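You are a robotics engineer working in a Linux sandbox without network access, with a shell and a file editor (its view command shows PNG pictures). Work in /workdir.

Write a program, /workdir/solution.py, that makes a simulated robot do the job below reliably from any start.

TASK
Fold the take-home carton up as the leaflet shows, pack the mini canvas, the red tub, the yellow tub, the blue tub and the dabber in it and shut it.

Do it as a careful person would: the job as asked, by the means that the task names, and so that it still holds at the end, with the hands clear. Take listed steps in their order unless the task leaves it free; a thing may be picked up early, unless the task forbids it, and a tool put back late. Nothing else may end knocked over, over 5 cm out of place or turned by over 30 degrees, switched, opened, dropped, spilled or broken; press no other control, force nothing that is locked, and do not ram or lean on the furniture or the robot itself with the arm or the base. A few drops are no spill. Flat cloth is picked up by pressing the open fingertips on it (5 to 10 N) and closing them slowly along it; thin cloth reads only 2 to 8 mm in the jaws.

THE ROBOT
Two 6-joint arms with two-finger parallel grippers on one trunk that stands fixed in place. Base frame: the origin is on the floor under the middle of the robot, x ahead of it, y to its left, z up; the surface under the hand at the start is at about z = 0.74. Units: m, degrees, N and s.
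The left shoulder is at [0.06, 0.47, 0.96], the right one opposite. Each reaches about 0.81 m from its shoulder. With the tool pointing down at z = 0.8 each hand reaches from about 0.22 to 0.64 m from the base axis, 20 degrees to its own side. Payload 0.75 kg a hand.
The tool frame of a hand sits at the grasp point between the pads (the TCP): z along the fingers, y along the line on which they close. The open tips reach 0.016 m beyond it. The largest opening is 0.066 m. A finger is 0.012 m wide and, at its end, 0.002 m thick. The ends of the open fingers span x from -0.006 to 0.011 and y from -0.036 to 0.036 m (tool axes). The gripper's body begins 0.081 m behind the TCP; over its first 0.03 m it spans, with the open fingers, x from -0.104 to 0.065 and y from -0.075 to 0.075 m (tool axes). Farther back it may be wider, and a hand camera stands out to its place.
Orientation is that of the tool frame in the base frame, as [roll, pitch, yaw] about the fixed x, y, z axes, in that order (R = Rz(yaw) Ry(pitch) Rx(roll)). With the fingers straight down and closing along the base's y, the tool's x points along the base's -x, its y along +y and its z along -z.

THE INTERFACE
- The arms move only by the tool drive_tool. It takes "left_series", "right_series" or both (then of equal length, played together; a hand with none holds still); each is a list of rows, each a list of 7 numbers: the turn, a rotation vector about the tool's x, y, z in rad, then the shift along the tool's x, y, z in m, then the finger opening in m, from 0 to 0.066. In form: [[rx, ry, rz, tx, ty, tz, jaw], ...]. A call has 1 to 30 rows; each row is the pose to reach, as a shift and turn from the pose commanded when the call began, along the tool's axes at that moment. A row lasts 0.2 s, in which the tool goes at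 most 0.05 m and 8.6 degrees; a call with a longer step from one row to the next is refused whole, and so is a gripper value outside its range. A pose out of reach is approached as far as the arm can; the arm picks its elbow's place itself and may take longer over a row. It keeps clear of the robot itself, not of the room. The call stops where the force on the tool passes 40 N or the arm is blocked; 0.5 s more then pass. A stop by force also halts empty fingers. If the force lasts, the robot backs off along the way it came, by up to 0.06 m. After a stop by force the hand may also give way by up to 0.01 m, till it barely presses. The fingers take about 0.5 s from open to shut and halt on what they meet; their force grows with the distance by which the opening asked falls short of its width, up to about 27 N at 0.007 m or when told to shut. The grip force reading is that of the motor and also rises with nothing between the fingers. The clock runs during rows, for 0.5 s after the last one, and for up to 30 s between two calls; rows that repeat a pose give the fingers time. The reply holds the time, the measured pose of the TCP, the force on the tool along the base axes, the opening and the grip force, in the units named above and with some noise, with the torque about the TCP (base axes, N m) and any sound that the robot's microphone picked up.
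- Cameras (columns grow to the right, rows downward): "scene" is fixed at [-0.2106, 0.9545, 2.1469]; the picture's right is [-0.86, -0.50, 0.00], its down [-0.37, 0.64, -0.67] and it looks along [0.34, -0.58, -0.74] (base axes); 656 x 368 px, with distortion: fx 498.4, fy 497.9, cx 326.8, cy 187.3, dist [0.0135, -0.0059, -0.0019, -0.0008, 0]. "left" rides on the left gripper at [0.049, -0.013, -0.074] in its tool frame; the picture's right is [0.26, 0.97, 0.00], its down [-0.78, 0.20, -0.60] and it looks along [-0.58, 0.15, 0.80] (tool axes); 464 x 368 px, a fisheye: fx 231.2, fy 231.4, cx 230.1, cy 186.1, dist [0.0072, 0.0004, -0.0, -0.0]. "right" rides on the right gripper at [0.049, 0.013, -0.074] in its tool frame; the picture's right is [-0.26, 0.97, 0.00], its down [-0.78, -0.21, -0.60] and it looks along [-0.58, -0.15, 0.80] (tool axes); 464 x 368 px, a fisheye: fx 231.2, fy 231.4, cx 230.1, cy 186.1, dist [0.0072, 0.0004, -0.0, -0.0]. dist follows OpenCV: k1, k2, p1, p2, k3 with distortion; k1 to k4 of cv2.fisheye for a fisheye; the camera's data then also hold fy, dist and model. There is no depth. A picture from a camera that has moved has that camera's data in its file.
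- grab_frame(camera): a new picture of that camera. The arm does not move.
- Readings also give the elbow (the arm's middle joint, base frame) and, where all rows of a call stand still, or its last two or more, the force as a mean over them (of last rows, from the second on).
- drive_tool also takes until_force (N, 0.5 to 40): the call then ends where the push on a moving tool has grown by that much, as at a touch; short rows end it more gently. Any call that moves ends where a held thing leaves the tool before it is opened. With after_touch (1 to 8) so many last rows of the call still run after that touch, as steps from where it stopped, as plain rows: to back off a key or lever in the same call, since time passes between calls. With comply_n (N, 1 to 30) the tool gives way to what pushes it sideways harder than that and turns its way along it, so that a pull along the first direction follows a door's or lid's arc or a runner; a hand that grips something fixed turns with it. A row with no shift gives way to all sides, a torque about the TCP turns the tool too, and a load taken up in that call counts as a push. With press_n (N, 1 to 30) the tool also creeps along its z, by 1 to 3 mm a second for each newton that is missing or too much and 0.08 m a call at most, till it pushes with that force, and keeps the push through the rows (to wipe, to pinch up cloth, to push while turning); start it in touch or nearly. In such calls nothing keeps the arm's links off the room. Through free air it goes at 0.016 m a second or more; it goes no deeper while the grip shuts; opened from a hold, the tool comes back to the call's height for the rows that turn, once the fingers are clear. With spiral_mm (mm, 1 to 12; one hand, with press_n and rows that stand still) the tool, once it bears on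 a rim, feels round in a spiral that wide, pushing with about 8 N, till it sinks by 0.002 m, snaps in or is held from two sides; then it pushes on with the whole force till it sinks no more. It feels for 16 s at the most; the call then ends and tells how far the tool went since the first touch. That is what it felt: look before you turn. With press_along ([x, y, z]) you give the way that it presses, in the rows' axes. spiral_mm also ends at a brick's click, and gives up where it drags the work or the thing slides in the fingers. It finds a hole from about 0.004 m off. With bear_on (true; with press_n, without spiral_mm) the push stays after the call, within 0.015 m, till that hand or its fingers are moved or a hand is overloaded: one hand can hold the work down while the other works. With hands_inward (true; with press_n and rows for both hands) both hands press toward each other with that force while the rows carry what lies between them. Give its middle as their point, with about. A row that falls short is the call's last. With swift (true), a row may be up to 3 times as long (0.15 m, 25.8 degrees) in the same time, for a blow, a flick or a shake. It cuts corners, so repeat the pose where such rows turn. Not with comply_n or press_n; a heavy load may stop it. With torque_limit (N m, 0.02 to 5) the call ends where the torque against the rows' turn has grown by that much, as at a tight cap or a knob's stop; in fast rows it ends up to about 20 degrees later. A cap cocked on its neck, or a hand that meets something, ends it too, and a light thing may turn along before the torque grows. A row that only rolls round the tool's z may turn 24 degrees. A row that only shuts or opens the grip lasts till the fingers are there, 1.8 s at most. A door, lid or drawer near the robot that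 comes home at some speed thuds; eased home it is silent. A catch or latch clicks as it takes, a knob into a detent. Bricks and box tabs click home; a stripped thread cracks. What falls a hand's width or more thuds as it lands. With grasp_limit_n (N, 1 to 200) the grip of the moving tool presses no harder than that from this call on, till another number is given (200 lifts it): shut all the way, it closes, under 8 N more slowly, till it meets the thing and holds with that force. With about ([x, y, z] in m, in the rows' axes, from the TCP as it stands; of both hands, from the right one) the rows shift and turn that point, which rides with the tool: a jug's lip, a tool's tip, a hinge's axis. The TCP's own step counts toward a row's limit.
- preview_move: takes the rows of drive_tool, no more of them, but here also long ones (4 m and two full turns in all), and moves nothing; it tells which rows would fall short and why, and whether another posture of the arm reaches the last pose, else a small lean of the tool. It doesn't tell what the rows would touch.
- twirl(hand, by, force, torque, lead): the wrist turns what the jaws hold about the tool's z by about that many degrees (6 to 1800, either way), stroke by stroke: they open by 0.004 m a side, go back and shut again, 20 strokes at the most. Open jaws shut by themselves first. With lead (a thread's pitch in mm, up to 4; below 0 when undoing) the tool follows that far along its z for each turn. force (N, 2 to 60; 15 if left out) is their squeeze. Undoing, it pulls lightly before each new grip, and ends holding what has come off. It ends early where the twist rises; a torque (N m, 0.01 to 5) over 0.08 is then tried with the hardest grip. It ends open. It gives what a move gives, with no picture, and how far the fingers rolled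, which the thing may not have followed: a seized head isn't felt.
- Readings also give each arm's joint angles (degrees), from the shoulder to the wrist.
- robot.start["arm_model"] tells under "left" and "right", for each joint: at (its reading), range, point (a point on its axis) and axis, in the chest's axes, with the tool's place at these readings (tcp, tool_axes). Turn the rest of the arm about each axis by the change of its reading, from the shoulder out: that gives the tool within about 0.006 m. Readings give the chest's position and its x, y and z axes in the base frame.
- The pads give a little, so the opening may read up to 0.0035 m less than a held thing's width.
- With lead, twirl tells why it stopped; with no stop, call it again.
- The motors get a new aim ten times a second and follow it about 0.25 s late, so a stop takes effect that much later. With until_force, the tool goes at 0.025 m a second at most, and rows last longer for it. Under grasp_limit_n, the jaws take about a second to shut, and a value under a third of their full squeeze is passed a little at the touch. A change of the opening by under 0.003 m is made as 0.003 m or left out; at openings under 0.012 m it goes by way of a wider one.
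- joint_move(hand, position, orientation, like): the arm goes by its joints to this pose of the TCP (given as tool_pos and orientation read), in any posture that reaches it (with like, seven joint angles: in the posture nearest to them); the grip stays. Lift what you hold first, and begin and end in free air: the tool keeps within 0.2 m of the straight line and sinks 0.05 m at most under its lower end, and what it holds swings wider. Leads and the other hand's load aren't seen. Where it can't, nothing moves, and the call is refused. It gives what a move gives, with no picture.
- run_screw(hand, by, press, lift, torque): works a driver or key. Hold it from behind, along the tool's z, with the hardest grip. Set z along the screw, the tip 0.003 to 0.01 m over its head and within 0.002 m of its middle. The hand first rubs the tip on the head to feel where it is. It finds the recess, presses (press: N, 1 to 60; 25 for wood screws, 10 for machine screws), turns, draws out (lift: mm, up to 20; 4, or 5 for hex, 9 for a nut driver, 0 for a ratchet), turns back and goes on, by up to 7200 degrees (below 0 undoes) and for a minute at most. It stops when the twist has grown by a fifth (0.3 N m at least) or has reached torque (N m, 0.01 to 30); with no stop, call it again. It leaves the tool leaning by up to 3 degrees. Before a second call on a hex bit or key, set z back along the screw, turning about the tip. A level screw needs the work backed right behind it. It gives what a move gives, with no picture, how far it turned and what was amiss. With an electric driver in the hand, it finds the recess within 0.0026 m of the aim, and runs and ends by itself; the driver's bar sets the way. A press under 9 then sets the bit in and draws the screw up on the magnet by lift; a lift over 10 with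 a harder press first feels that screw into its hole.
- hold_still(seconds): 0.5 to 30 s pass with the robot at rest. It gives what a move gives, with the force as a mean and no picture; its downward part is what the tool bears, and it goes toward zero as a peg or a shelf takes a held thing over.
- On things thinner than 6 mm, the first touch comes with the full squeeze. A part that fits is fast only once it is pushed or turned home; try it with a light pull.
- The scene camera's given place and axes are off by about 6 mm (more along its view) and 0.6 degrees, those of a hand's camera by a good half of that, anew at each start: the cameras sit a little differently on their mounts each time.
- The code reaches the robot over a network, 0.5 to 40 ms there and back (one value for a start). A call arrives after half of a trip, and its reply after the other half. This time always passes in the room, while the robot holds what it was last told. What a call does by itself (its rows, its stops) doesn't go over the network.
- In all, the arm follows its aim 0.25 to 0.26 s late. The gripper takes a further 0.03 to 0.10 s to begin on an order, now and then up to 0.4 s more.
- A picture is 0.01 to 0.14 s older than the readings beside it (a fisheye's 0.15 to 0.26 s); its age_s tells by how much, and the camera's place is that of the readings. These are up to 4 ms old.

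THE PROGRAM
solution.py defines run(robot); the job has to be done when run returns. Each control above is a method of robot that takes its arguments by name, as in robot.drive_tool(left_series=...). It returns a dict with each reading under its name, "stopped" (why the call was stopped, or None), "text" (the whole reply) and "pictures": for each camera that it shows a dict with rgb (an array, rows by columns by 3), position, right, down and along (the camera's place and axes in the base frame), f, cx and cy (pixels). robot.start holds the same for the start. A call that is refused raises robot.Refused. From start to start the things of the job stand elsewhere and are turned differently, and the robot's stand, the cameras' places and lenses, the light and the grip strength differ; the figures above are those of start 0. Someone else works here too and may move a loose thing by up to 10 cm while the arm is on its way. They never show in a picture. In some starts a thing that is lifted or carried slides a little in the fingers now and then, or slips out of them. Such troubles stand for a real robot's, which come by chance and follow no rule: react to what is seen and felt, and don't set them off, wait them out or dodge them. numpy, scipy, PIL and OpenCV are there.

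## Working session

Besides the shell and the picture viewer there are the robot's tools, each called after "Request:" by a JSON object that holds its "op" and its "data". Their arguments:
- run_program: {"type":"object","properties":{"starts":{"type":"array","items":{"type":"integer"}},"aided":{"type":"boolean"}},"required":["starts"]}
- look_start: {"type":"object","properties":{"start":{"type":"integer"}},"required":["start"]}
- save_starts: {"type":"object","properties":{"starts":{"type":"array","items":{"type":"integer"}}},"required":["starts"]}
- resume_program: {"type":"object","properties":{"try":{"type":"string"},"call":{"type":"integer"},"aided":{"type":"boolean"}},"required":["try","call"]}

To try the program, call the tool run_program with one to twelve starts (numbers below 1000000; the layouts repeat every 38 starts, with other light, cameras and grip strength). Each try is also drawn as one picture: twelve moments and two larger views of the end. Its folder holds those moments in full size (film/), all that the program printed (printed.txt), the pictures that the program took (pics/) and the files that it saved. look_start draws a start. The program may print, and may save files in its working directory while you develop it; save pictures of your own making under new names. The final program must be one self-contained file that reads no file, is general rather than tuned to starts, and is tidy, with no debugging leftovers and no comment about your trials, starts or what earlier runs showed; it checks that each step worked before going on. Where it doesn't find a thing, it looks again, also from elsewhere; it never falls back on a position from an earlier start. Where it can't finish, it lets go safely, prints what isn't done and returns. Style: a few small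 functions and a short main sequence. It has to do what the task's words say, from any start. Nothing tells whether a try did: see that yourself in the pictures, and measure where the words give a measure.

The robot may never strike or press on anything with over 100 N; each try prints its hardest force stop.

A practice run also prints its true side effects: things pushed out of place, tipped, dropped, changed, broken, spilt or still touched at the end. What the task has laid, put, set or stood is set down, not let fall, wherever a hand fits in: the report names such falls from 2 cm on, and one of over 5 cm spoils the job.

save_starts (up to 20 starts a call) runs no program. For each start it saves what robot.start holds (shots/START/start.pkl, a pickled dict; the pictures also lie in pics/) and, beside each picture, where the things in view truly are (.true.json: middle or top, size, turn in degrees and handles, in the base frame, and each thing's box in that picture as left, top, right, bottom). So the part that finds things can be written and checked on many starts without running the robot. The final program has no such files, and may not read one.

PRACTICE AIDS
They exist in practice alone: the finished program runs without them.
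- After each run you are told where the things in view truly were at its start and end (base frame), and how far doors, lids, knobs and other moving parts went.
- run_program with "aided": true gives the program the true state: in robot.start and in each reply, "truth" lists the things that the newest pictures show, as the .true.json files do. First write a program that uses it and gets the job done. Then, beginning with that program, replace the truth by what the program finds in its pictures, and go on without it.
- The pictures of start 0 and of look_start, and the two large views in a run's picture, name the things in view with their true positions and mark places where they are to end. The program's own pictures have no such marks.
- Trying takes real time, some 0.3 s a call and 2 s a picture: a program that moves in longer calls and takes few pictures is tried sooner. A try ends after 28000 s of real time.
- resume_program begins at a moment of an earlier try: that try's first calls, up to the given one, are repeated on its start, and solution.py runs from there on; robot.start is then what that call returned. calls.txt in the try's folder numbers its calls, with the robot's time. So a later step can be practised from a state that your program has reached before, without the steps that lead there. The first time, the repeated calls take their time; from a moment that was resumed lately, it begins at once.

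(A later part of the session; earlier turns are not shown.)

```bash
cd /workdir; cat src/09_fold.py src/11_job.py
```

```text
# ---------------------------------------------------------------- Folding
# Each action first plans and yields its score; only if it is taken further does it move the arms. Before it touches the
# carton it tells the rig which crease angles it may leave behind.

CREASE_MOMENT = 170.


def moment(angle, rest):
    """What it takes, in N mm, to hold a crease at an angle."""
    return CREASE_MOMENT * np.clip((angle - rest) / (14 + max(rest, 0) / 1.5), 0, 1)


def span(name):
    return SPAN[name.rstrip('LR')]


def expect(rig, name, *angles, **others):
    rig.outcomes = [{name: angle, **others} for angle in angles]


def moved(move, row, push=STILL):
    return move @ row[0], row[1], move[:3, :3] @ row[2] + push


def swung(rig, name, row, angle, share=1., held=None):
    """A row carried round a crease that lies on the table; the hand turns about its fingertip by a share of the angle."""
    carton, held = rig.belief.carton(), apply(row[0], TIP) if held is None else held
    point, axis = apply(carton, PANELS[name][1]), carton[:3, :3] @ PANELS[name][2]
    turn, part = rot(axis, angle), rot(axis, angle * share)
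    return pose(part @ row[0][:3, :3], point + turn @ (held - point) + part @ (row[0][:3, 3] - held)), row[1], turn @ row[2]


def grip_row(st, radius, gap=0., clear=0.):
    """The fingers on both faces of a standing flap."""
    angle = st.rig.angle(st.name)
    p = (radius + clear) * way(angle)
    return st.row(0, p.real, p.imag - 1.4, gap, angle - 90)


def slide(rig, target):
    """Puts a fingertip into two opposite notches of the flat blank, and takes it over the table between them."""
    notches = {'left': ('back', -104, 54.5, 8.5, 17), 'right': ('front', 94.6, 57.7, 13, 9)}

    def row(st, out, height, force=0.):
        _, along, seat, dx, dy = notches[st.hand]
        k = st.along / along
        return st.row(0, seat + out * dx, height, 0, y=k * out * dy, push=-force * np.array([0.84, 0.54 * k, 1]))

    def stance(hand, k, beside=()):
        def path(st): return [moved(m, row(st, 0.5, 0)) for m in (np.eye(4), target @ inv(rig.belief.carton()))]
        st = choose(rig, hand, notches[hand][0], path, [k * notches[hand][1]], (0, -12, -24, -34), (-30, -15, 0, 15, 30), 0.08, beside)
        before, after = (apply(T, TIP)[0] - rig.near_edge for T, _, _ in path(st))
        st.score -= 30 * (before < 0.01 and after > max(-0.01, before))
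        return st, path(st)

    pairs = [(right, stance('left', k, rows)[0]) for k in (1, -1) for right, rows in [stance('right', k)]]
    both = max(pairs, key=lambda pair: min(st.score for st in pair))
    yield min(st.score for st in both) if max(rig.belief.angles().values()) < 25 else -np.inf
    approach(rig, {st: (row(st, 1, 0), 50) for st in both})
    rig.enter({st.hand: row(st, 1, 10) for st in both}, 0.003)
    rig.outcomes = [{}]
    rig.drive({st.hand: [row(st, 1, -2.8, 0.5), row(st, 0.5, -2.8, 1.5), row(st, 0, -2.8, 2)] for st in both})
    move = target @ inv(rig.belief.carton())
    drag = {hand: unit((move @ rig.wanted(hand) - rig.wanted(hand))[:3, 3]) for hand in HANDS}
    rig.drive({st.hand: [moved(move, row(st, 0, -2.8, 2), drag[st.hand])] for st in both}, 0.012, 2.5)
    rig.belief = rig.belief.placed(target)
    rig.drive({st.hand: [moved(move, row(st, *at)) for at in ((0.25, -1), (0.7, 4), (0.7, 15))] for st in both})


def carry(rig, target):
    """Takes the carton by a standing side and draws it over the table."""
    def path(st):
        move, held = target @ inv(rig.belief.carton()), grip_row(st, 26)
        over = [moved(raised(m, 3), held) for m in (np.eye(4), move)] + [moved(move, held)]
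        return [grip_row(st, 26, 30)], [held] * 2, over, [moved(move, grip_row(st, 26, 30, clear)) for clear in (0, 40)]

    st = max((choose(rig, hand, name, lambda st: sum(path(st), []), [along], cost=0.05) for name in ('sideL', 'sideR') if rig.angle(name) > 55
              for hand, along in (('right', 20), ('left', 45))), key=lambda st: st.score)
    yield st.score
    approach(rig, {st: (path(st)[0][0], 40)})
    first, grip, over, off = path(st)
    st.enter(first[0])
    rig.outcomes = [{}]
    rig.drive({st.hand: grip}, grasp_limit_n=16)
    rig.drive({st.hand: over}, 0.015, 3)
    rig.belief = rig.belief.placed(target)
    rig.drive({st.hand: off})


def free_edge(rig, name):
    """How far a flap's free edge is from its crease, and at what angle. The front wall's is that of its lip."""
    parts = ('front', 'top', 'inner') if name == 'front' else (name,)
    edge = sum(span(part) * way(rig.angle(*parts[:k + 1])) for k, part in enumerate(parts))
    return abs(edge), np.angle(edge, deg=True)


def edge_row(st, angle, overlap=0., inward=0., up=0., down=0., back=0., lift=0.):
    """The outer finger against a flap's cut edge, with the tip by overlap below it. inward and up push in the flap's axes."""
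    edge = (free_edge(st.rig, st.name)[0] - 1.4j) * way(max(0, angle))
    push = (-inward + 1j * up) * way(angle) - 1j * down
    x = edge.real + back + overlap * np.tan(np.radians(max(-12, angle - 90)))
    return st.row(1, x, edge.imag - 1.4 - overlap + lift, 62, push=np.array([push.real, 0, push.imag]))


def start_flap(rig, name, hand, alongs, hold):
    """Lifts a flat flap by the friction of a fingertip on its cut edge, so that it stays a little off the table."""
    team = Team(rig, hand, name, lambda st: [edge_row(st, angle) for angle in (0, 22, 45)], alongs, hold, tilts=(-7,), leans=(-16, -8, 0, 8, 16), cost=0.5)
    yield team.score
    st, length, push = team.worker, free_edge(rig, name)[0], PUSH
    team.begin(edge_row(st, 0, back=5, lift=5), reading=27)
    st.enter(edge_row(st, 0, back=6, lift=5))
    st.look()
    st.enter(edge_row(st, 0, back=5, lift=4))
    expect(rig, name, 2, 10, 20)
    team.work([edge_row(st, 0, 0, inward, 0, down, back) for inward, down, back in ((0, 1.5, 4), (0, 2.5, -1), (6, 3, 0), (push, 3, 0), (push, 3, 0))], tag='edge')
    push += np.clip(push - 1.8 * team.arm.grip, -1, 2)
    team.work([edge_row(st, angle, 0, push, moment(angle, 0) / length) for angle in (1, 4, 9, 16, 24, 33, 42, 44, 44)], tag='up')
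    team.work([edge_row(st, 25, 0, 0.7 * push), edge_row(st, 18, back=4), edge_row(st, 18, back=14)])


PUSH = 10 #dev


def rock(rig, name, handle, hand, alongs, hold, top=38, share=1.):
    """Holds a panel flat and tips the rest of the carton up by a standing flap, which starts that panel's crease."""
    def path(st):
        def arc(*angles): return [swung(rig, name, grip_row(st, 24), -angle, share) for angle in angles]
        up = arc(*np.linspace(5, top, 6), 0.7 * top, 0.35 * top)
        return [grip_row(st, 24, 30)], [grip_row(st, 24)] * 2, up, arc(4, 0) + [grip_row(st, 24, 30), grip_row(st, 24, 30, 40)]

    team = Team(rig, hand, handle, lambda st: sum(path(st), []), alongs, hold, (0, -15, 15))
    yield team.score
    team.begin(path(team.worker)[0][0])
    first, grip, up, down = path(team.worker)
    team.worker.enter(first[0])
    expect(rig, name, 2, 10, 22, **{handle: rig.angle(handle)})
    team.work(grip, grasp_limit_n=12, tag='grip')
    team.work(up, tag='rock')
    rig.drive({team.holder.hand: [team.held(0, 2), team.held(10), team.held(60)]})
    rig.drive({hand: down})


def scoop(rig, name, hand, alongs, hold):
    """Gets under a started flap's edge and stands it up."""
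    team = Team(rig, hand, name, lambda st: [edge_row(st, angle, angle / 8) for angle in (0, 45, 98)], alongs, hold,
                tilts=(-7,), leans=(-25, -16, -8, 0, 8, 16, 25), cost=0.3)
    yield min(team.score, next(lay(rig, name, hand, alongs, hold))) if name == 'sideR' else team.score
    st, (length, start) = team.worker, free_edge(rig, name)
    under = np.clip(length * sind(start) - 1, 0, 13)

    def at(angle, load=1., more=0., **place):
        inward = np.interp(angle, [25, 45, 70, 90], [7, 5, 2, 0]) * (48 / length) ** 0.5 + more
        return edge_row(st, angle, np.interp(angle, [52, 85], [under, 13]), load * inward, load * moment(angle, start) / length, **place)

    team.begin(at(start, 0, back=5, lift=5))
    st.enter(at(start, 0, back=6, lift=3))
    expect(rig, name, start, 14, 28, 45, 58)
    team.work([at(start, 0, back=4), at(start, 0, back=-1), at(start), at(start + 2), at(start + 6)], tag='edge')
    more = 0.
    for angles in np.array_split(steps(start + 11, max(start + 20, 56), 6), 2):
        more = np.clip(more + 0.6 * (norm(team.arm.push) - 1.8 * team.arm.grip), -1, 4)
        team.work([at(angle, more=more) for angle in angles], tag='scoop')
    team.work([at(angle) for angle in (*steps(angles[-1] + 7, 98, 8), 98)], 4, tag='scoop')
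    rig.wait(1.5)
    team.work([st.row(1, 12, length - 6, 62), st.row(1, length / 2, length + 14, 62), st.row(1, length + 8, length + 10, 62)])


def lay(rig, name, hand, alongs, hold):
    """Presses a raised flap right over with the back of the shut fingers, so that it springs back to about upright."""
    length, top = span(name), min(150, 141 + 3 * rig.tried['lay']) if name.startswith('side') else 172

    def path(st, start):
        def at(angle, load=1., back=0., lift=0.):
            tilt = np.clip((angle - 80) / 2, max(st.tilt, -12), 18)
            face = max(angle, 112 + tilt)
            p = (length - 1.4j) * way(angle) - np.interp(angle, [90, 130], [17, 9]) * way(face) + 2.2 * sind(face)
            force = load * moment(angle, start) / length / cosd(face - angle) * np.interp(angle, [125, 135], [1, 1.25])
            return st.row(-1, p.real + back, p.imag - 1.4 + lift, 0, tilt - st.tilt, force * np.array([-sind(face), 0, cosd(face)]))
        return at(start, 0, 8), [at(angle) for angle in (*steps(start, top, 11), top)], [at(130, 0.4), at(95, 0), at(85, 0, 6, 25)]

    team = Team(rig, hand, name, lambda st: path(st, 50)[1], alongs, hold, tilts=(-10, 0))
    yield team.score
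    team.begin(path(team.worker, rig.angle(name))[0])
    first, over, back = path(team.worker, rig.angle(name))
    team.worker.enter(first)
    ears = {ear + name[-1]: -4 for ear in ('fear', 'bear') if name.startswith('side')}
    expect(rig, name, 8, 45, 65, 82, 98, **ears)
    team.work(over, 4, tag='lay')
    rig.wait(3.5)
    team.work(back)


def fold_ear(rig, name, hand, height=21):
    """The inner finger walks an ear round its crease, then the jaws press it toward the side wall."""
    side, tight = 'side' + name[-1], name.startswith('bear') or rig.tried['fold_ear']
    along = 93.3 if name.startswith('bear') else -93.3
    on = Y * np.sign(along) * (1 if name[-1] == 'R' else -1)

    def path(st):
        wall, start = rig.angle(side), rig.angle(name)
        up, out = np.array([cosd(wall), 0, sind(wall)]), np.array([sind(wall), 0, -cosd(wall)])

        def at(angle, load=1., lift=0.):
            radius, face = np.interp(angle, [0, 70, 130], [47, 39, 37]), cosd(angle) * out + sind(angle) * on
            p = (height + lift) * up + radius * (cosd(angle) * on - sind(angle) * out) + face * (1.4 + st.bulge(-1, -face, 44 - height))
            force = -load * 0.3 * moment(angle, start) / radius * (face if angle < 95 else 1.3 * on)
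            return st.row(-1, p[0], p[2] - 1.4, np.clip(4 - p @ out + np.interp(angle, [70, 110], [15, 0]), 12, 66), push=force, y=p[1])

        inside, gap = height * up - 5 * out, 7 if tight else 16.5
        pinch = st.row(-1, inside[0] + 7 - gap, inside[2] - 1.4, gap, y=-31 * on[1], jaw=0 if tight else gap)
        return [at(start - 14, 0)] + [at(angle) for angle in steps(start, 135, 13)], [pinch] * 2, [at(135, 0.7), at(110, 0.3), at(80, 0), at(75, 0, 35)]

    def prop(st): return 1.4 + st.bulge(1, X, 46 / cosd(st.lean)) - 47 * cosd(84)

    team = Team(rig, hand, side, lambda st: sum(path(st)[:2], []), [along], (side, [-k * along for k in (0.6, 0.35, 0.8)], prop), (0, -15, 12),
                tilts=(-15, -8, 0), leans=(-42, *LEANS, 42))
    yield team.score
    team.begin(path(team.worker)[0][0])
    around, pinch, back = path(team.worker)
    team.worker.enter(around[0])
    expect(rig, name, -8, 20, 45, 68, 88, **{side: rig.angle(side)})
    team.work(around[1:], 6, tag=name)
    for _ in range(4):
        team.work(pinch, grasp_limit_n=16, tag='pinch')
        if team.arm.gap < pinch[0][1] + 0.002 or team.arm.grip > 12:
            break
    if tight:
        rig.wait(1.5)
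    team.work(back)


def crease_lip(rig):
    """Takes the lip of the half raised front wall by its faces and bends it over, while the wall goes down again."""
    def path(st):
        def at(wall, lip, gap=0., clear=0., tilt=None):
            p = SPAN['front'] * way(wall) + SPAN['top'] * way(wall + lip / 2) + (13 + clear) * way(wall + lip)
            return st.row(0, p.real, p.imag - 1.4, gap, (wall + lip - 90 if tilt is None else tilt) - st.tilt)
        wall, lip, end = rig.angle('front'), rig.angle('top', 'inner'), st.tilt + 76
        first = max(wall + lip - 90, -22)
        return ([raised_row(at(wall, lip, 56, tilt=first), 45), at(wall, lip, 56, tilt=first)], [at(wall + 8, first + 82 - wall)] * 2,
                [at(*angles) for angles in np.linspace((wall + 8, first + 82 - wall), (14, end), 8)], [at(36, 0.55 * end, *off) for off in ((0, 0), (44, 0), (44, 42))])

    st = max((choose(rig, hand, 'front', lambda st: sum(path(st), []), [0], (48, 38, 28), (0, -8, 8, -18, 18)) for hand in HANDS), key=lambda st: st.score)
    yield st.score
    approach(rig, {st: (path(st)[0][0], 10)})
    (over, first), grip, bend, off = path(st)
    st.enter(over)
    st.enter(first)
    rig.outcomes = [dict(front=front, top=lip, inner=lip) for front, lip in ((40, 30), (30, 18), (40, 2))]
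    rig.drive({st.hand: grip}, grasp_limit_n=16)
    rig.state('grip', st.hand) #dev
    rig.drive({st.hand: bend})
    rig.state('bend', st.hand) #dev
    rig.wait(3)
    rig.drive({st.hand: off})


def raised_row(row, mm):
    return raised(row[0], mm), *row[1:]


def lip_row(st, wall, lip, overlap, tilt, gap, inward=0., down=0., back=0.):
    """The inner fingertip on the outside of what hangs on a wall (the front's lip or the lid), by overlap short of its end.
    The outer one stands by gap behind the wall; with no gap the fingers are shut."""
    top, length = (SPAN['top'], SPAN['inner']) if st.name == 'front' else (0, SPAN['lid'])
    edge, slope = SPAN[st.name] * way(wall) + top * way(wall + lip / 2) + (length - 1.4j) * way(wall + lip), max(wall + lip, 112 + tilt)
    p = edge - min(overlap, (edge.imag - 2) / max(sind(slope), 0.01)) * way(slope) + back
    gap = 0 if gap is None else np.clip(gap + (1.4 + (p * way(-wall)).imag) / sind(wall - tilt), 0, 64)
    return st.row(-1, p.real, p.imag - 1.4, gap, tilt, np.array([-inward, 0, -down]))


# Arguments of lip_row: wall, lip, overlap, tilt, gap, inward, down.
ROLL = [(30, 12, 16, -38, None, 0, 0), (44, 26, 16, -38, None, 1, 0), (54, 42, 16, -42, None, 1.5, 0), (60, 60, 16, -48, None, 2, 1),
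        (62, 72, 15, -50, 8, 2, 1), (72, 64, 14, -52, 0, 3, 1), (82, 56, 13, -54, 0, 3, 1), (89, 52, 13, -54, 0, 3, 1),
        (90, 65, 16, -46, 0, 2, 3), (89, 80, 19, -38, 0, 0, 4), (88, 92, 24, -30, 0, 0, 5), (89, 108, 25, -18, 0, 0, 7), (90, 125, 17, -6, 0, 1, 6)]
< truncated lines 276-363 >
...t, back, lid, wing, push=0., clear=0., lead=0.):
    """The back of the shut fingers across the free edge of the lid's wing, on the side where the hand stands."""
    p = SPAN['back'] * way(back) + (138 + 1j * SPAN['wing'] * sind(wing)) * way(back + lid) - lead
    T, jaw, force = st.row(-1, SPAN['wing'] * cosd(wing) - 3.4 + clear, p.imag - 1.4, 14, jaw=0, push=np.array([-push, 0, -0.12 * push]),
                           y=(96.5 + p.real) * (1 if st.name == 'sideR' else -1))
    return shifted(T, 0.012 * T[:3, 2]), jaw, force


def tuck_wings(rig):
    """Both hands press the wings in from the sides, and bring the lid down by them till they are inside the tray.
    There they spring out against the sides, which is what keeps the lid shut."""
    def path(st):
        back, lid, wing = rig.angle('back'), rig.angle('lid'), min(90, rig.angle('wing' + st.name[-1]))
        start = back, min(lid, 24)
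        squeeze = [wing_row(st, back, lid, wing, 0, clear) for clear in (14, 0)] + [wing_row(st, *start, wing + 5, 1.5)]
        squeeze += [wing_row(st, *start, wing + (97 - wing) * t, 6.5 * t) for t in (0.4, 0.7, 1, 1)]
        swing = [wing_row(st, *angles, 97, 6.5, lead=lead) for *angles, lead in (*np.linspace((*start, 0), (90, 30, 3), 6)[1:], *np.linspace((90, 38, 5), (90, 69, 5), 5))]
        return squeeze, swing, [wing_row(st, 90, 69, 97, push, clear, 3) for push, clear in ((3, 2), (0, 8), (0, 28))]

    def stance(hand, side): return choose(rig, hand, side, lambda st: sum(path(st), []), [0], (-29,), (-42, *LEANS, 0, 42), 0.05, later=dict(back=90, lid=69))
    both = max(([stance(hand, side) for hand, side in zip(HANDS, sides)] for sides in itertools.permutations(('sideL', 'sideR'))), key=lambda both: min(st.score for st in both))
    yield min(st.score for st in both)
    approach(rig, {st: (path(st)[0][0], 45) for st in both})
    paths = {st.hand: path(st) for st in both}
    rig.enter({hand: squeeze[0] for hand, (squeeze, _, _) in paths.items()})
    rig.outcomes = [dict(back=88, lid=68, wingL=87, wingR=87)] + [dict(back=back, lid=lid, wingL=wing, wingR=wing) for back, lid, wing in ((75, 62, 70), (52, 35, 52), (50, 12, 52))]
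    rig.drive({hand: squeeze[1:] for hand, (squeeze, _, _) in paths.items()})
    rig.state('squeeze', *HANDS, both=1) #dev
    for part in (slice(0, 3), slice(3, 5), slice(5, 7), slice(7, 10)):
        for arm in rig.arm.values():
            arm.catch_up(0.6, 1.5)
        rig.drive({hand: swing[part] for hand, (_, swing, _) in paths.items()})
        rig.state('swing', *HANDS, both=1) #dev
    rig.drive({hand: off for hand, (_, _, off) in paths.items()})
    rig.state('off', *HANDS, both=1) #dev


def shut(rig):
    """The left hand presses the lid home, while the right one keeps its flap clear of the front wall."""
    def on_lid(st, lid, down=0., inward=0., clear=0.): return raised_row(lip_row(st, 90, lid, 62, -28, None, inward, down), clear)

    def on_flap(st, lid, flap, push=0.):
        p = SPAN['lid'] * way(90 - lid) - 193 + 46.6j + (22 + 3.5j) * way(90 - lid - flap)
        return st.row(1, p.real, p.imag, 0, -48, -push * X)

    front = choose(rig, 'right', 'front', lambda st: [on_flap(st, 68, 60), on_flap(st, 82, 105)], [0], leans=(-18, -8, 0, 8, 18))
    back = choose(rig, 'left', 'back', lambda st: [on_lid(st, 60), on_lid(st, 91)], [0], leans=(0, *LEANS))
    yield min(front.score, back.score)
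    approach(rig, {front: (on_flap(front, 68, 60), 20), back: (on_lid(back, rig.angle('back', 'lid') - 90), 40)})
    lid, rest = rig.angle('back', 'lid') - 90, rig.angle('flap')
    rig.enter({'left': on_lid(back, lid, clear=10), 'right': on_flap(front, min(lid, 76), rest - 30)})
    rig.outcomes = [CLOSED, {**CLOSED, 'lid': 77}] + [dict(back=angle, lid=angle, wingL=wing, wingR=wing) for angle, wing in ((75, 85), (52, 52))]
    if lid < 79:
        rig.drive({'left': [on_lid(back, angle, 3) for angle in (lid, max(lid, 71))]})
        rig.arm['left'].catch_up()
        rig.state('over', 'left') #dev
        for angles in ((71, rest - 8, 0), (71, rest, 0), (72, 110, 2)), ((75, 110, 2), (78, 107, 1.5)), ((80, 105, 1.5), (82, 103, 1)):
            rig.drive({'right': [on_flap(front, *at) for at in angles], 'left': [on_lid(back, at[0], 3, at[2]) for at in angles]})
            rig.state('tuck', 'right', 'left', both=1) #dev
        rig.drive({'right': [raised_row(on_flap(front, 80, 80), 3), raised_row(on_flap(front, 78, 40), 12)]})
    rig.drive({'left': [on_lid(back, 86, 4, 1), on_lid(back, 91, 5, 2), on_lid(back, 91, 7, 3)]})
    rig.state('home', 'left') #dev
    rig.wait(5)
    rig.drive({'left': [on_lid(back, 90, 1), on_lid(back, 90, clear=15)]})
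    rig.state('off', 'left') #dev


# ---------------------------------------------------------------- The job

GOOD, MOVE_COST, HOPELESS = 4, 2.5, -14

# For each flap: the hand that folds it, its place along the crease, places for the other hand, and how far inside that one holds.
FLAPS = dict(sideR=('right', -15, [0, 20, 45, 75], 112), sideL=('right', -15, [0, 20, 45, 75], 112),
             wingL=('left', 250, [0, -20, -45, -75], 112), wingR=('left', 250, [0, -20, -45, -75], 112),
             flap=('left', 0, [0, -20, 20], 145), front=('right', 0, [0, -20, 20], 140))


def stand(rig, name):
    """The next action toward standing a flap up."""
    hand, along, beside, inside = FLAPS[name]
    angle, height = rig.angle(name), free_edge(rig, name)[0] * sind(free_edge(rig, name)[1])
    if angle > 38:
        apart = np.sign(beside[-1]) * (name != 'flap')
        return lay(rig, name, hand, along - apart * np.array([30, 45, 10]), (name, along + apart * np.array([55, 35, 75]), inside - 20 * abs(apart)))
    scoops_ahead = rig.tried['scoop'] - rig.tried['start_flap']
    action = start_flap if height < (8 if scoops_ahead > 1 else 4 if scoops_ahead > -2 else 2) else scoop
    return action(rig, name, hand, [along], (name, along + np.array(beside), inside))


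def turn_in(rig, name):
    return fold_ear(rig, name, 'right' if name.startswith('fear') else 'left')


def make_front(rig, name):
    wall, lip = rig.angle(name), rig.angle('top', 'inner')
    if wall + lip < 36:
        return stand(rig, name)
    return crease_lip(rig) if lip < 42 - 6 * rig.tried['crease_lip'] else roll_front(rig)


def make_back(rig, name):
    return lift_lid(rig) if rig.angle(name, 'lid') < 5 and rig.tried['lift_lid'] < 2 + rig.tried['raise_back'] else raise_back(rig)


def close_lid(rig, name):
    return shut(rig) if rig.angle('back', name) > 140 and min(rig.angle('wingL'), rig.angle('wingR')) > 72 else tuck_wings(rig)


def rolled(rig, name): return min(258, rig.angle(name, 'top', 'inner')) + 5 * min(1, rig.clicks)
def packed(rig, name): return name in rig.things and in_carton(rig, rig.things[name])
def closed(rig, name): return min(rig.angle('back', name) - 90, rig.angle('back') + 4, rig.angle('flap') + 25)


# A step takes actions till its progress reaches aim, or after some repeats least. It is taken up again if its progress
# falls below keep before its stage is over. home is where the carton best lies for it.
Step = collections.namedtuple('Step', 'what name action progress aim least keep home')
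STAGES = [[*(Step('the sides', name, stand, Rig.angle, 75, 69, 60, (0.395, -0.075)) for name in ('sideR', 'sideL')),
           *(Step('the ears', name, turn_in, Rig.angle, 65, 55, 45, (0.385, -0.07)) for name in ('fearR', 'fearL')),
           *(Step('the ears', name, turn_in, Rig.angle, 84, 76, 0, (0.385, -0.07)) for name in ('bearR', 'bearL')),
           Step('the front wall', 'front', make_front, rolled, 262, 257, 0, (0.4, -0.08))],
          [*(Step('the wings', name, stand, Rig.angle, 36, 32, 25, (0.385, -0.17)) for name in ('wingL', 'wingR')),
           Step('the flap', 'flap', stand, Rig.angle, 90, 82, 70, (0.385, -0.17)),
           *(Step('the back wall', name, turn_in, Rig.angle, 80, 74, 70, (0.385, -0.085)) for name in ('bearR', 'bearL'))],
          [Step('the back wall', 'back', make_back, Rig.angle, 36, 26, 0, (0.385, -0.085))],
          [Step('the ' + name, name, pack, packed, 1, 1, 1, (0.385, -0.085)) for name in PLACES],
          [Step('the lid', 'lid', close_lid, closed, 85, 83, 0, (0.385, -0.15))]]


def survey(rig):
    """Finds the blank, the table's edge and the boards."""
    views = views_from(rig, STATIONS[1]) + views_from(rig, STATIONS[0])
    for hand, camera in rig.camera.items():
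        camera.tint = table_tint([view for view in views if view.hand == hand])
    T = find(views[:2], carton_shape({}), np.array([0.43, -0.1, TABLE_Z]), 0.2, range(-48, 49, 4), 0.005)[1]
    rig.belief = rig.belief.placed(T)
    if not rig.adopt(views, [rig.belief]):
        recover(rig)
    rig.near_edge, rig.far_edge = table_edge(views), max(rig.far_edge, rig.belief.points()[:, 0].max() + 0.01)
    for view in views[2:]:
        score, T = find([view], [('board', BOARD)], [0.48, 0, TABLE_Z] + 0.41 * OUTWARD[view.hand], 0.22, range(0, 180, 6), 0.004)
        print(f' board {score:.2f}', T[:2, 3].round(3), round(yaw_of(T)), 'edge', round(rig.near_edge, 3)) #dev
        rig.boards += [T] * int(score > 0.25)


def suspected(rig, T):
    """The states in which the last action may have left a carton that lies at about T."""
    loose = rig.belief.placed(T, 0.008).guessing(rig.belief.angles(), 2.5).guessing(rig.locked, 1.5)
    return [loose.guessing(outcome) for outcome in (*filter(None, rig.outcomes), {})]


def recover(rig):
    """Gets both hands clear, and finds the carton again from one station after another."""
    rig.retreat()
    for station in STATIONS[1:] + STATIONS[:1]:
        try:
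            views, was = views_from(rig, station), rig.belief.carton()
        except Upset:
            rig.retreat()
            continue
        T = find(views, carton_shape(rig.belief.angles()), was[:3, 3], 0.15, yaw_of(was) + np.arange(-48, 49, 4), 0.005)[1]
        if rig.adopt(views, suspected(rig, was) + suspected(rig, T)):
            return
    raise GaveUp("the carton can't be made out")


def review(rig):
    """Lifts the hands off the carton and looks at what has become of it."""
    for hand in sorted(HANDS, key=lambda hand: norm(rig.arm[hand].push)):
        rig.withdraw([hand])
    views = rig.views(HANDS)
    if not rig.adopt(views, suspected(rig, rig.belief.carton())):
        raise Upset('the carton does not look as expected')
    before = rig.belief.angles() #dev
    rig.belief = rig.belief.mended(views, rig.locked)
    for n in HINGES: abs(before[n] - rig.angle(n)) > 6 and print('MENDED', n, round(before[n]), round(rig.angle(n)), rig.truth.get(n, {}).get('now')) #dev


def perform(rig, plan):
    rig.doing = plan.__name__
    try:
        next(plan, None)
        if rig.outcomes:
            review(rig)
    except Upset as why:
        print('UPSET', rig.robot.n, why) #dev
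        recover(rig)
    rig.report() #dev
    rig.tried[rig.doing] += 1
    rig.outcomes = []


def rating(rig, plan):
    rig.doing = plan.__name__
    return next(plan)


def move_carton(rig, target):
    return (carry if max(rig.angle('sideL'), rig.angle('sideR')) > 55 else slide)(rig, target)


def better_place(rig, step, score):
    """A free place near the step's home where its next action would go clearly better than here, if there is one."""
    real, here = rig.belief, rig.belief.carton()
    card, home = apply(inv(here), real.points()[::5]), np.array([max(step.home[0], rig.near_edge + 0.09), step.home[1], 0])
    def at(cell): return on_table(*home + np.multiply(cell, [0.02, 0.02, 10]))
    def free(T): return rig.off_boards(apply(T, card)) > 6 and T[0, 3] > rig.near_edge + 0.05 and apply(T, card)[:, 0].max() < rig.far_edge

    cells = [cell for cell in itertools.product(range(-2, 4), range(-5, 6), range(-3, 4)) if free(at(cell)) and free(between(here, at(cell), 0.6))]
    values, best = {}, (0, 0, 0)
    while cells and len(values) < 10 and values.get(best, -np.inf) < GOOD:
        cell = min(cells, key=lambda cell: norm(np.subtract(cell, best)) + 0.3 * norm(cell))
        cells.remove(cell)
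        rig.belief = real.placed(at(cell))
        value, rig.belief = rating(rig, step.action(rig, step.name)), real
        values[cell] = min(value, rating(rig, move_carton(rig, at(cell))) + GOOD) if value > score + MOVE_COST else value
        best = max(values, key=values.get)
    print(f' here {score:.1f};', *(f'{cell} {value:.1f}'.replace(', ', ',') for cell, value in values.items())) #dev
    return at(best) if values.get(best, -np.inf) > score + MOVE_COST else None


def attempt(rig, step):
    """Takes a step's next action, after moving the carton if the arms can't do it well where it lies."""
    for may_move in (True, True, False):
        mark(rig, step) #dev
        plan = step.action(rig, step.name)
        score = rating(rig, plan)
        target = better_place(rig, step, score) if may_move and score < GOOD - MOVE_COST else None
        if target is None:
            break
        move = move_carton(rig, target)
        rating(rig, move)
        print('MOVE', move.__name__, target[:2, 3].round(3), round(yaw_of(target))) #dev
        perform(rig, move)
    if score < HOPELESS:
        raise GaveUp(f'the hands have no way to get at {step.what}')
    print('ACT', step.name, plan.__name__, round(score, 1)) #dev
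    perform(rig, plan)


def work_through(rig, stage):
    """Works at the first step of a stage that is not done, or has come undone, till none is left."""
    tried = collections.defaultdict(collections.Counter)
    while True:
        step = next((step for step in stage if step.progress(rig, step.name) < rig.bars.get(step, step.aim)), None)
        rig.bars.update({done: done.keep for done in stage[:stage.index(step) if step else None]})
        if step is None:
            return
        rig.tried = tried[step]
        if rig.tried['attempts'] >= 20:
            raise GaveUp(f'{step.what} failed time after time')
        rig.tried['attempts'] += 1
        attempt(rig, step)
        rig.bars[step] = np.interp(rig.tried[rig.doing], [1, 3], [step.aim, step.least])


def stand_back(rig):
    """Puts back whatever is still held, and parks the hands."""
    try:
        for hand, arm in rig.arm.items():
            if arm.load:
                rig.travel({hand: raised(arm.load.taken_at, 50)})
                set_down(rig, hand, arm.load.taken_at)
        rig.withdraw()
        rig.travel({})
    except Upset:
        rig.retreat()


def run(robot):
    rig = Rig(robot)
    try:
        survey(rig)
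        for stage in STAGES:
            work_through(rig, stage)
            rig.locked = TRAY
    except (GaveUp, Upset) as why:
        to_do = (step.what for stage in STAGES for step in stage if rig.bars.get(step) != step.keep)
        print(f'Stopped: {why}. Not done:', ', '.join(dict.fromkeys(to_do)))
    stand_back(rig)
```

```bash
cd /workdir; sed -n 268,368p src/09_fold.py
```

```text
    gap = 0 if gap is None else np.clip(gap + (1.4 + (p * way(-wall)).imag) / sind(wall - tilt), 0, 64)
    return st.row(-1, p.real, p.imag - 1.4, gap, tilt, np.array([-inward, 0, -down]))


# Arguments of lip_row: wall, lip, overlap, tilt, gap, inward, down.
ROLL = [(30, 12, 16, -38, None, 0, 0), (44, 26, 16, -38, None, 1, 0), (54, 42, 16, -42, None, 1.5, 0), (60, 60, 16, -48, None, 2, 1),
        (62, 72, 15, -50, 8, 2, 1), (72, 64, 14, -52, 0, 3, 1), (82, 56, 13, -54, 0, 3, 1), (89, 52, 13, -54, 0, 3, 1),
        (90, 65, 16, -46, 0, 2, 3), (89, 80, 19, -38, 0, 0, 4), (88, 92, 24, -30, 0, 0, 5), (89, 108, 25, -18, 0, 0, 7), (90, 125, 17, -6, 0, 1, 6)]
RAISE = [(30, 20, 22, -45, None, 0.5, 0), (55, 12, 22, -45, None, 0.5, 0), (72, 10, 30, -48, None, 0.5, 0), (78, 10, 100, -50, None, 0.5, 0)]
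OVER = [(88, 12, 100, -50, None, 1.5, 0), (89, 26, 100, -48, None, 1.5, 0.5), (90, 38, 100, -45, None, 1.5, 1)]
TRAY = dict.fromkeys(('sideL', 'sideR', 'fearL', 'fearR', 'front', 'top', 'inner'), 90)
CLOSED = dict.fromkeys(('bearL', 'bearR', 'back', 'lid', 'wingL', 'wingR', 'flap'), 90)


def roll_path(st):
    """The inner finger turns the lip over, the outer one stands the wall up, and the inner one rolls the lip down and hooks its edge."""
    wall, lip = st.rig.angle('front'), st.rig.angle('top', 'inner')
    if lip < 60:
        rows = [lip_row(st, wall, lip, 16, -38, None, back=back) for back in (10, 0)]
        rows += [lip_row(st, *row) for row in ROLL if row[0] + row[1] > min(wall + lip + 10, 125)]
    elif lip < 140:
        behind = [(27 - 5j) * way(wall) + 40 * way(45), (27 - 5j) * way(wall)] + [(27 - 1.4j) * way(angle) for angle in (68, 80, 90)]
        rows = [st.row(1, p.real, p.imag, 66, -45, -push * X) for p, push in zip(behind, (0, 0, 3, 5, 6.5))]
        rows += [lip_row(st, 90, lip + more, 34, -48, 0, 6, down) for more, down in ((-14, 0), (5, 7))] + [lip_row(st, *row) for row in ROLL[-2:]]
    else:
        rows = [st.row(-1, -38, z, 50) for z in (60, 28)]
    return rows + [st.row(-1, -29.6, z, 31, push=np.array([-1, 0, -down]), jaw=30) for z, down in ((20, 6), (10, 6), (1, 4), (0, 3))]


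def roll_front(rig):
    """Stands the front wall up, rolls it over the ears and squeezes it till its tabs click into their slots."""
    team = Team(rig, 'right', 'front', roll_path, [0], ('front', [0, -20, 20, -40, 40], 150), leans=(-18, -8, 0, 8))
    yield team.score
    st, arm = team.worker, team.arm
    def astride(z, gap, down=0.): return st.row(0, -3.4, z, gap, push=-down * Z)
    def squeeze(jaw): team.work([st.row(1, 1.4, 0, max(9.6, arm.gap * 1000 - 3), push=-2 * Z, jaw=jaw)] * 2, grasp_limit_n=200, tag=f'jaw {jaw:.1f}')

    team.begin(roll_path(st)[0])
    first, *over = roll_path(st)
    st.enter(first)
    rig.outcomes = [TRAY] + [dict(zip(('front', 'top', 'inner'), angles)) for angles in ((80, 75, 65), (60, 60, 45), (50, 40, 20), (30, 15, 8), (10, 0, 0))]
    team.work(over, 2, tag='over')
    team.work([st.row(1, 1.4, 0, jaw, push=-2 * Z) for jaw in (25, 20, 16)], tag='pinch')
    while arm.gap > 0.0091 and arm.jaw > 0.002:
        squeeze(arm.jaw * 1000 - 3.1)
    for jaw in min(8.6, arm.gap * 1000) + np.array([0.4, -2.8, 0.4]):
        squeeze(jaw)
    team.work([astride(0, 14, 2), astride(0, 24, 2), astride(4, 24), astride(50, 30), astride(85, 66)], tag='up')
    st.look(guesses=rig.outcomes, shift=0.005)
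    if rig.angle('front', 'top', 'inner') > 250:
        st.enter(astride(58, 0))
        team.work([astride(49, 0, 4)])
        bear(rig, st.hand, 30)
        team.work([astride(50, 0), astride(60, 0)])


def lift_lid(rig, top=48):
    """Takes the lid's flap and lifts the lid by it, so that it stays off the table."""
    def path(st):
        up = [swung(rig, 'back', grip_row(st, 20), angle, 0.55) for angle in (*np.linspace(4, top, 9), 0.7 * top, 0.4 * top)]
        return [grip_row(st, 20, 30)], [grip_row(st, 20)] * 2, up, [swung(rig, 'back', grip_row(st, 20, 34, clear), 0.4 * top, 0.55) for clear in (0, 0, 50)]

    team = Team(rig, 'left', 'flap', lambda st: sum(path(st), []), [0], ('sideL', [-30, -10], 91))
    yield team.score
    team.begin(path(team.worker)[0][0], reading=18)
    first, grip, up, off = path(team.worker)
    team.worker.enter(first[0])
    rig.outcomes = [dict(back=back, lid=lid, flap=rig.angle('flap')) for back, lid in ((0, 0), (10, -2), (5, 12), (20, 0))]
    team.work(grip, grasp_limit_n=12, tag='grip')
    team.work(up, tag='lid')
    team.work(off)


def lid_path(st):
    """The shut fingers get under the lid's end, raise it, and slide down its outside."""
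    wall, lid = st.rig.angle('back'), st.rig.angle('lid')
    behind_flap = 18 + SPAN['flap'] * max(0, cosd(wall + lid + st.rig.angle('flap')))
    rows = [lip_row(st, wall, lid, 22, -45, None, back=back) for back in (behind_flap, 0)]
    return rows + [lip_row(st, *row) for row in RAISE if row[0] + row[1] > wall + lid + 8] + [lip_row(st, *row) for row in OVER]


def raise_back(rig):
    """Stands the back wall up against its ears, starts the lid's crease, and lets both come back as far as they will."""
    team = Team(rig, 'left', 'back', lid_path, [0], ('sideL', [-30, -10], 91), later=dict(back=90, lid=40), leans=(0, *LEANS))
    yield team.score
    st = team.worker
    team.begin(lid_path(st)[0], 50, 18)
    first, *rows = lid_path(st)
    st.enter(first)
    rig.outcomes = [dict(back=back, lid=lid) for back, lid in ((48, 14), (35, 20), (40, 0), (20, 15), (8, 35), (10, 0))]
    team.work(rows, 3, tag='raise')
    rig.wait(2.5)
    team.work([lip_row(st, *at, -45, None) for at in ((75, 25, 90), (55, 12, 40))] + [st.row(-1, 190, 170, 0, -45), st.row(-1, 190, 240, 0, -35)])


def wing_row(st, back, lid, wing, push=0., clear=0., lead=0.):
    """The back of the shut fingers across the free edge of the lid's wing, on the side where the hand stands."""
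    p = SPAN['back'] * way(back) + (138 + 1j * SPAN['wing'] * sind(wing)) * way(back + lid) - lead
    T, jaw, force = st.row(-1, SPAN['wing'] * cosd(wing) - 3.4 + clear, p.imag - 1.4, 14, jaw=0, push=np.array([-push, 0, -0.12 * push]),
                           y=(96.5 + p.real) * (1 if st.name == 'sideR' else -1))
    return shifted(T, 0.012 * T[:3, 2]), jaw, force
```

```bash
cd /workdir; cat dev/lab2.py dev/t_score.py; cat b.sh r.sh f.sh seg.sh
```

```text
# ================================================================ development harness
import builtins, pickle, traceback
np.set_printoptions(suppress=True, linewidth=200)
SIM = globals().get('SIM'); OPT = globals().get('OPT', {})
if not SIM:
    _LOG = open('log.txt', 'w')
    def print(*a): builtins.print(*a, file=_LOG); _LOG.flush()
NICE = {'left side':'sideL','right side':'sideR','left front ear':'fearL','right front ear':'fearR','left back ear':'bearL','right back ear':'bearR','front wall':'front','wall top':'top','inner wall':'inner','back wall':'back','lid':'lid','lid flap':'flap','left lid wing':'wingL','right lid wing':'wingR'}
VIEW = dict(az=-100, el=15, width=.45)
def _bel(b): return {k: v for k, v in b.__dict__.items() if k not in ('debug', 'views')}
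def _revive(cls, d): o = cls.__new__(cls); o.__dict__.update(d); return o
class Counted:
    def __init__(s, robot, n=0): s._r = robot; s.n = n; s.start = robot.start; s.Refused = robot.Refused; s.rig = None; s.states = {}; s.clock = 0
    def __getattr__(s, name):
        def call(**kw):
            s.n += 1; r = getattr(s._r, name)(**kw); s.clock = r.get('clock', s.clock)
            if s.rig: s.rig.note(r)
            if name == 'grab_frame' and s.rig: s.rig.seen.update(s.rig.fresh)
            return r
        return call
class Lab(Rig):
    def __init__(s, robot):
        s.truth = {}; s.fresh = set(); s.seen = set(); s.said = {}; s.moan = None; s.step = 0; s.last_fit = ''; super().__init__(robot); s.note(robot.start); robot.rig = s
    def note(s, r):
        if r.get('truth'): s.fresh = set()
        for t in r.get('truth') or []:
            n = t['name'].replace('take-home ', '').replace('carton ', ''); n = NICE.get(n, n); s.truth[n] = t; s.fresh.add(n)
    def take(s, r):
        super().take(r)
        extra = [l for l in r['text'].split('\n') if l and not l.startswith(('left_', 'right_', 'clock', 'chest', 'stops so far', 'left joints', 'right joints'))]
        if extra or r['stopped']:
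            m = ' '.join(extra or [r['stopped']]).replace(', approached as far as the arm can', '').replace('(the readings are from after the stop)', '').replace('the commanded pose is now the measured one', '')[:170]; key = ''.join(c for c in m if c.isalpha())
            if key != s.moan: print('   !!', s.robot.n, m)
            s.moan = key
        if SIM and SIM.hits: print('   !! hits', s.robot.n, SIM.hits); SIM.hits = {}
    def views(s, hands):
        s.seen = set(); return super().views(hands)
    def keep(s, views, beliefs, tag):
        if SIM: return
        pics = [dict(cam=v.hand, jpg=cv2.imencode('.png', v.rgb)[1], read=v.read, q=v.q, gap=s.arm[v.hand].gap, camera=v.camera.__dict__) for v in views]
        pickle.dump(dict(n=s.robot.n, tag=tag, doing=s.doing, pics=pics, beliefs=[_bel(b) for b in beliefs], truth={n: s.truth[n] for n in s.seen}), open('log.pkl', 'ab'))
    def really(s, name, view):
        s.keep([view], [s.belief], name); t = s.truth.get(name) if name in s.seen else None
        return f"true {t['centre']} {t['yaw']}" if t else ''
    def errors(s, b):
        out = {n: b.angles()[n] - s.truth[n]['now'] for n in HINGES if n in s.seen}
        if 'carton' in s.seen:
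            t = s.truth['carton']; C = b.carton(); out.update(mm=1000 * norm(C[:2, 3] - t['centre'][:2]), yaw=yaw_of(C) - t['yaw'])
        return out
    def told(s, views, beliefs, best):
        s.keep(views, beliefs, 'look'); e = s.errors(best)
        print(f" see {s.robot.n} {''.join(v.hand[0] for v in views)} {best.share:.2f} {best.fits}", ' '.join(f'{n}{v:+.0f}' for n, v in e.items() if abs(v) > (3.5 if n != 'mm' else 7)))
        if best.share > .5:
            wrong = {n: s.truth[n]['now'] for n in HINGES if abs(e.get(n, 0)) > 20}
            if wrong or e.get('mm', 0) > 25: print('WRONG', s.robot.n, {n: round(v) for n, v in e.items() if abs(v) > 20})
            if wrong and OPT.get('mend'): best.__dict__.update({k: v for k, v in best.guessing(wrong, 3).__dict__.items() if k in 'xP'})
    def report(s):
        a = s.belief.angles(); C = s.belief.carton(); was = s.__dict__.setdefault('reported', {}); out = []
        for n in HINGES:
            t = s.truth.get(n, {}).get('now', np.nan) if n in s.seen else np.nan
            if abs(a[n] - was.get(n, 0)) > 4 or abs(a[n] - t) > 6: out.append(f'{n}={a[n]:.0f}({t:.0f})'); was[n] = a[n]
        print(f'  -> {s.robot.n} t={s.robot.clock:.0f}', C[:2, 3].round(3), round(yaw_of(C)), *out)
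    def state(s, tag, *hands, view=None, both=0):
        if not OPT.get('log', 1): return
        C = s.belief.carton(); out = f' #{s.robot.n} {tag}'
        for h in hands:
            a = s.arm[h]
            if h != hands[0] and not both: out += f' | hold {norm(a.force):.0f}'; continue
            out += f" | {h[0]} {(apply(inv(C) @ s.tool(h), TIP) * 1000).round(0)} e{(C[:3, :3].T @ (a.read - a.goal)[:3, 3] * 1000).round(0)} F{(C[:3, :3].T @ a.force).round(0)} gap {a.gap * 1000:.1f}/{a.grip:.0f}"
        new = {n: s.truth[n]['now'] for n in HINGES if n in s.fresh and abs(s.truth[n]['now'] - s.said.get(n, 0)) > 1.6}; s.said.update(new)
        t = s.truth.get('carton'); out += ' | ' + ' '.join(f'{n}={v:.0f}' for n, v in new.items()) + (f" | {t['centre']} {t['yaw']} {t['tilt']}" if t else '')
        print(out.replace('. ', ' ').replace('.]', ']').replace('  ', ' ').replace('[ ', '['))
        if SIM and OPT.get('touch'): print('      ', SIM.touch())
        if SIM and OPT.get('view'): SIM.view(**{**VIEW, **OPT['view']}, tag=tag)
def mark(g, step):
    if not isinstance(step, str): g.step = [any(x is step for x in st) for st in STAGES].index(True); step = step.name
    if OPT.get('upto') == step or step != 'end' and g.robot.clock > OPT.get('until', 1e9): raise KeyboardInterrupt
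    print(f'== mark {g.robot.n} {step}')
    d = {k: v for k, v in g.__dict__.items() if k not in ('robot', 'arm', 'belief', 'camera', 'bars')}
    d['done'] = [(x.what, x.name) for x, v in g.bars.items() if v == x.keep]
    d.update(arm={h: dict(a.__dict__, load=a.load and tuple(a.load)) for h, a in g.arm.items()}, camera={h: c.__dict__ for h, c in g.camera.items()}, belief=_bel(g.belief))
    if SIM: return pickle.dump((SIM.state(), pickle.dumps(d)), open(f"/workdir/scratch/marks/{OPT.get('id', 'a')}{g.robot.n}.pkl", 'wb'))
    g.robot.states[g.robot.n] = pickle.dumps(d); pickle.dump(g.robot.states, open('states.pkl', 'wb'))
def _rig(r):
    st = globals().get('RESUME')
    if not st: return Lab(r)
    d = pickle.loads(st[1]); g = _revive(Lab, d); g.arm = {h: _revive(Arm, dict(a, load=a['load'] and Load(*a['load']))) for h, a in d['arm'].items()}
    g.camera = {h: _revive(Camera, c) for h, c in d['camera'].items()}; g.belief = _revive(Belief, dict(d['belief'], views=None)); g.robot = r; r.rig = g; r.n = st[0]
    g.bars = {x: x.keep for st in STAGES for x in st if (x.what, x.name) in d.get('done', [])}
    return g
def run(robot):
    g = _rig(Counted(robot))
    try:
        if 'main' in globals(): main(g)
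        else:
            if not globals().get('RESUME'):
                if SIM and OPT.get('first'):
                    g.step = [any(x.name == OPT['first'] for x in st) for st in STAGES].index(True); setup(g)
                    g.bars = {x: -99 for x in itertools.takewhile(lambda x: x.name != OPT['first'], STAGES[g.step])}
                else: survey(g)
            for k, stage in list(enumerate(STAGES))[g.step:]:
                if k: g.locked = TRAY
                if k == 3 and OPT.get('nopack'): continue
                work_through(g, [x for x in stage if g.bars.get(x) != -99]); print('DONE', k, round(g.robot.clock))
            print('FINISHED')
    except KeyboardInterrupt: mark(g, 'end'); return g
    except (GaveUp, Upset) as why: print('GAVEUP', why)
    except Exception: print('ERROR', traceback.format_exc())
    mark(g, 'end'); stand_back(g)
    if not SIM: g.robot.grab_frame(camera='scene')
    return g
def setup(g):
    t = g.truth['carton']; g.belief = g.belief.placed(on_table(*t['centre'][:2], t['yaw']), .003, 1).guessing({n: g.truth[n]['now'] for n in HINGES}, 2); g.near_edge = SIM.P['edge']
    g.boards = [on_table(x, y, yaw + 90) for x, y, yaw in SIM.P['boards'] or []]
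    views = views_from(g, STATIONS[1])
    for hand, camera in g.camera.items(): camera.tint = table_tint([view for view in views if view.hand == hand])
    g.adopt(views, [g.belief])
def main(g):
    setup(g); real = g.belief
    for name, act in OPT['acts']:
        print('SC', name, act)
        for yaw in OPT.get('yaws', (-20, 0, 20)):
            out = []
            for x, y in OPT['at']:
                g.belief = real.placed(on_table(x, y, yaw)); plan = eval(act); v = rating(g, plan)
                L = plan.gi_frame.f_locals; sts = [L['team'].worker, L['team'].holder] if 'team' in L else L.get('both') or [L[k] for k in ('st', 'front', 'back') if k in L]
                out.append(f"{v:5.1f} " + ','.join(f'{s.hand[0]}{s.along:.0f}/{s.lean}/{s.tilt}' for s in sts))
            print('SC  ', yaw, ' | '.join(f'{o:34s}' for o in out))
#!/bin/bash
# b.sh "OPT dict" [extra dev files]: development build
cd /workdir; O=${1:-"{}"}; shift; { cat src/[01]*.py; echo; echo "OPT = $O"; cat dev/lab2.py; for f in "$@"; do cat dev/$f; done; } > solution.py; python3 -m py_compile solution.py
#!/bin/bash
# r.sh try call "OPT" files...
T=$1; N=$2; shift 2; /workdir/b.sh "$@"
python3 - <<PY
import pickle,glob
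S=pickle.load(open(sorted(glob.glob('/workdir/runs/$T*'))[0]+'/states.pkl','rb'))
open('/workdir/solution.py','a').write('\nRESUME=($N,%r)\n'%S[$N])
PY
#!/bin/bash
# brief log
grep -h -E "^(ACT|MOVE|UPSET|WRONG|MENDED|GAVEUP|ERROR|FINI|Trace|  File|[A-Za-z]*Error)|^  ->|^ here|!! [0-9]|^ (pick|sighted|board)" "$@" | sed -e ':a;N;$!ba;s/\n  ->/ ->/g' | cut -c1-${W:-175}
#!/bin/bash
# seg.sh run from to: the log between two marks
awk -v a=$2 -v b=$3 '/^== mark/{on=($3>=a && $3<b)} on' runs/$1/log.txt | sed 's/stopped in row . //; s/the force on the tool passed its limit/F/; s/(the readings.*//; s/np.float64//g' | grep -v '^UPSET.*F at\|^== mark' | cut -c1-${W:-170}
```

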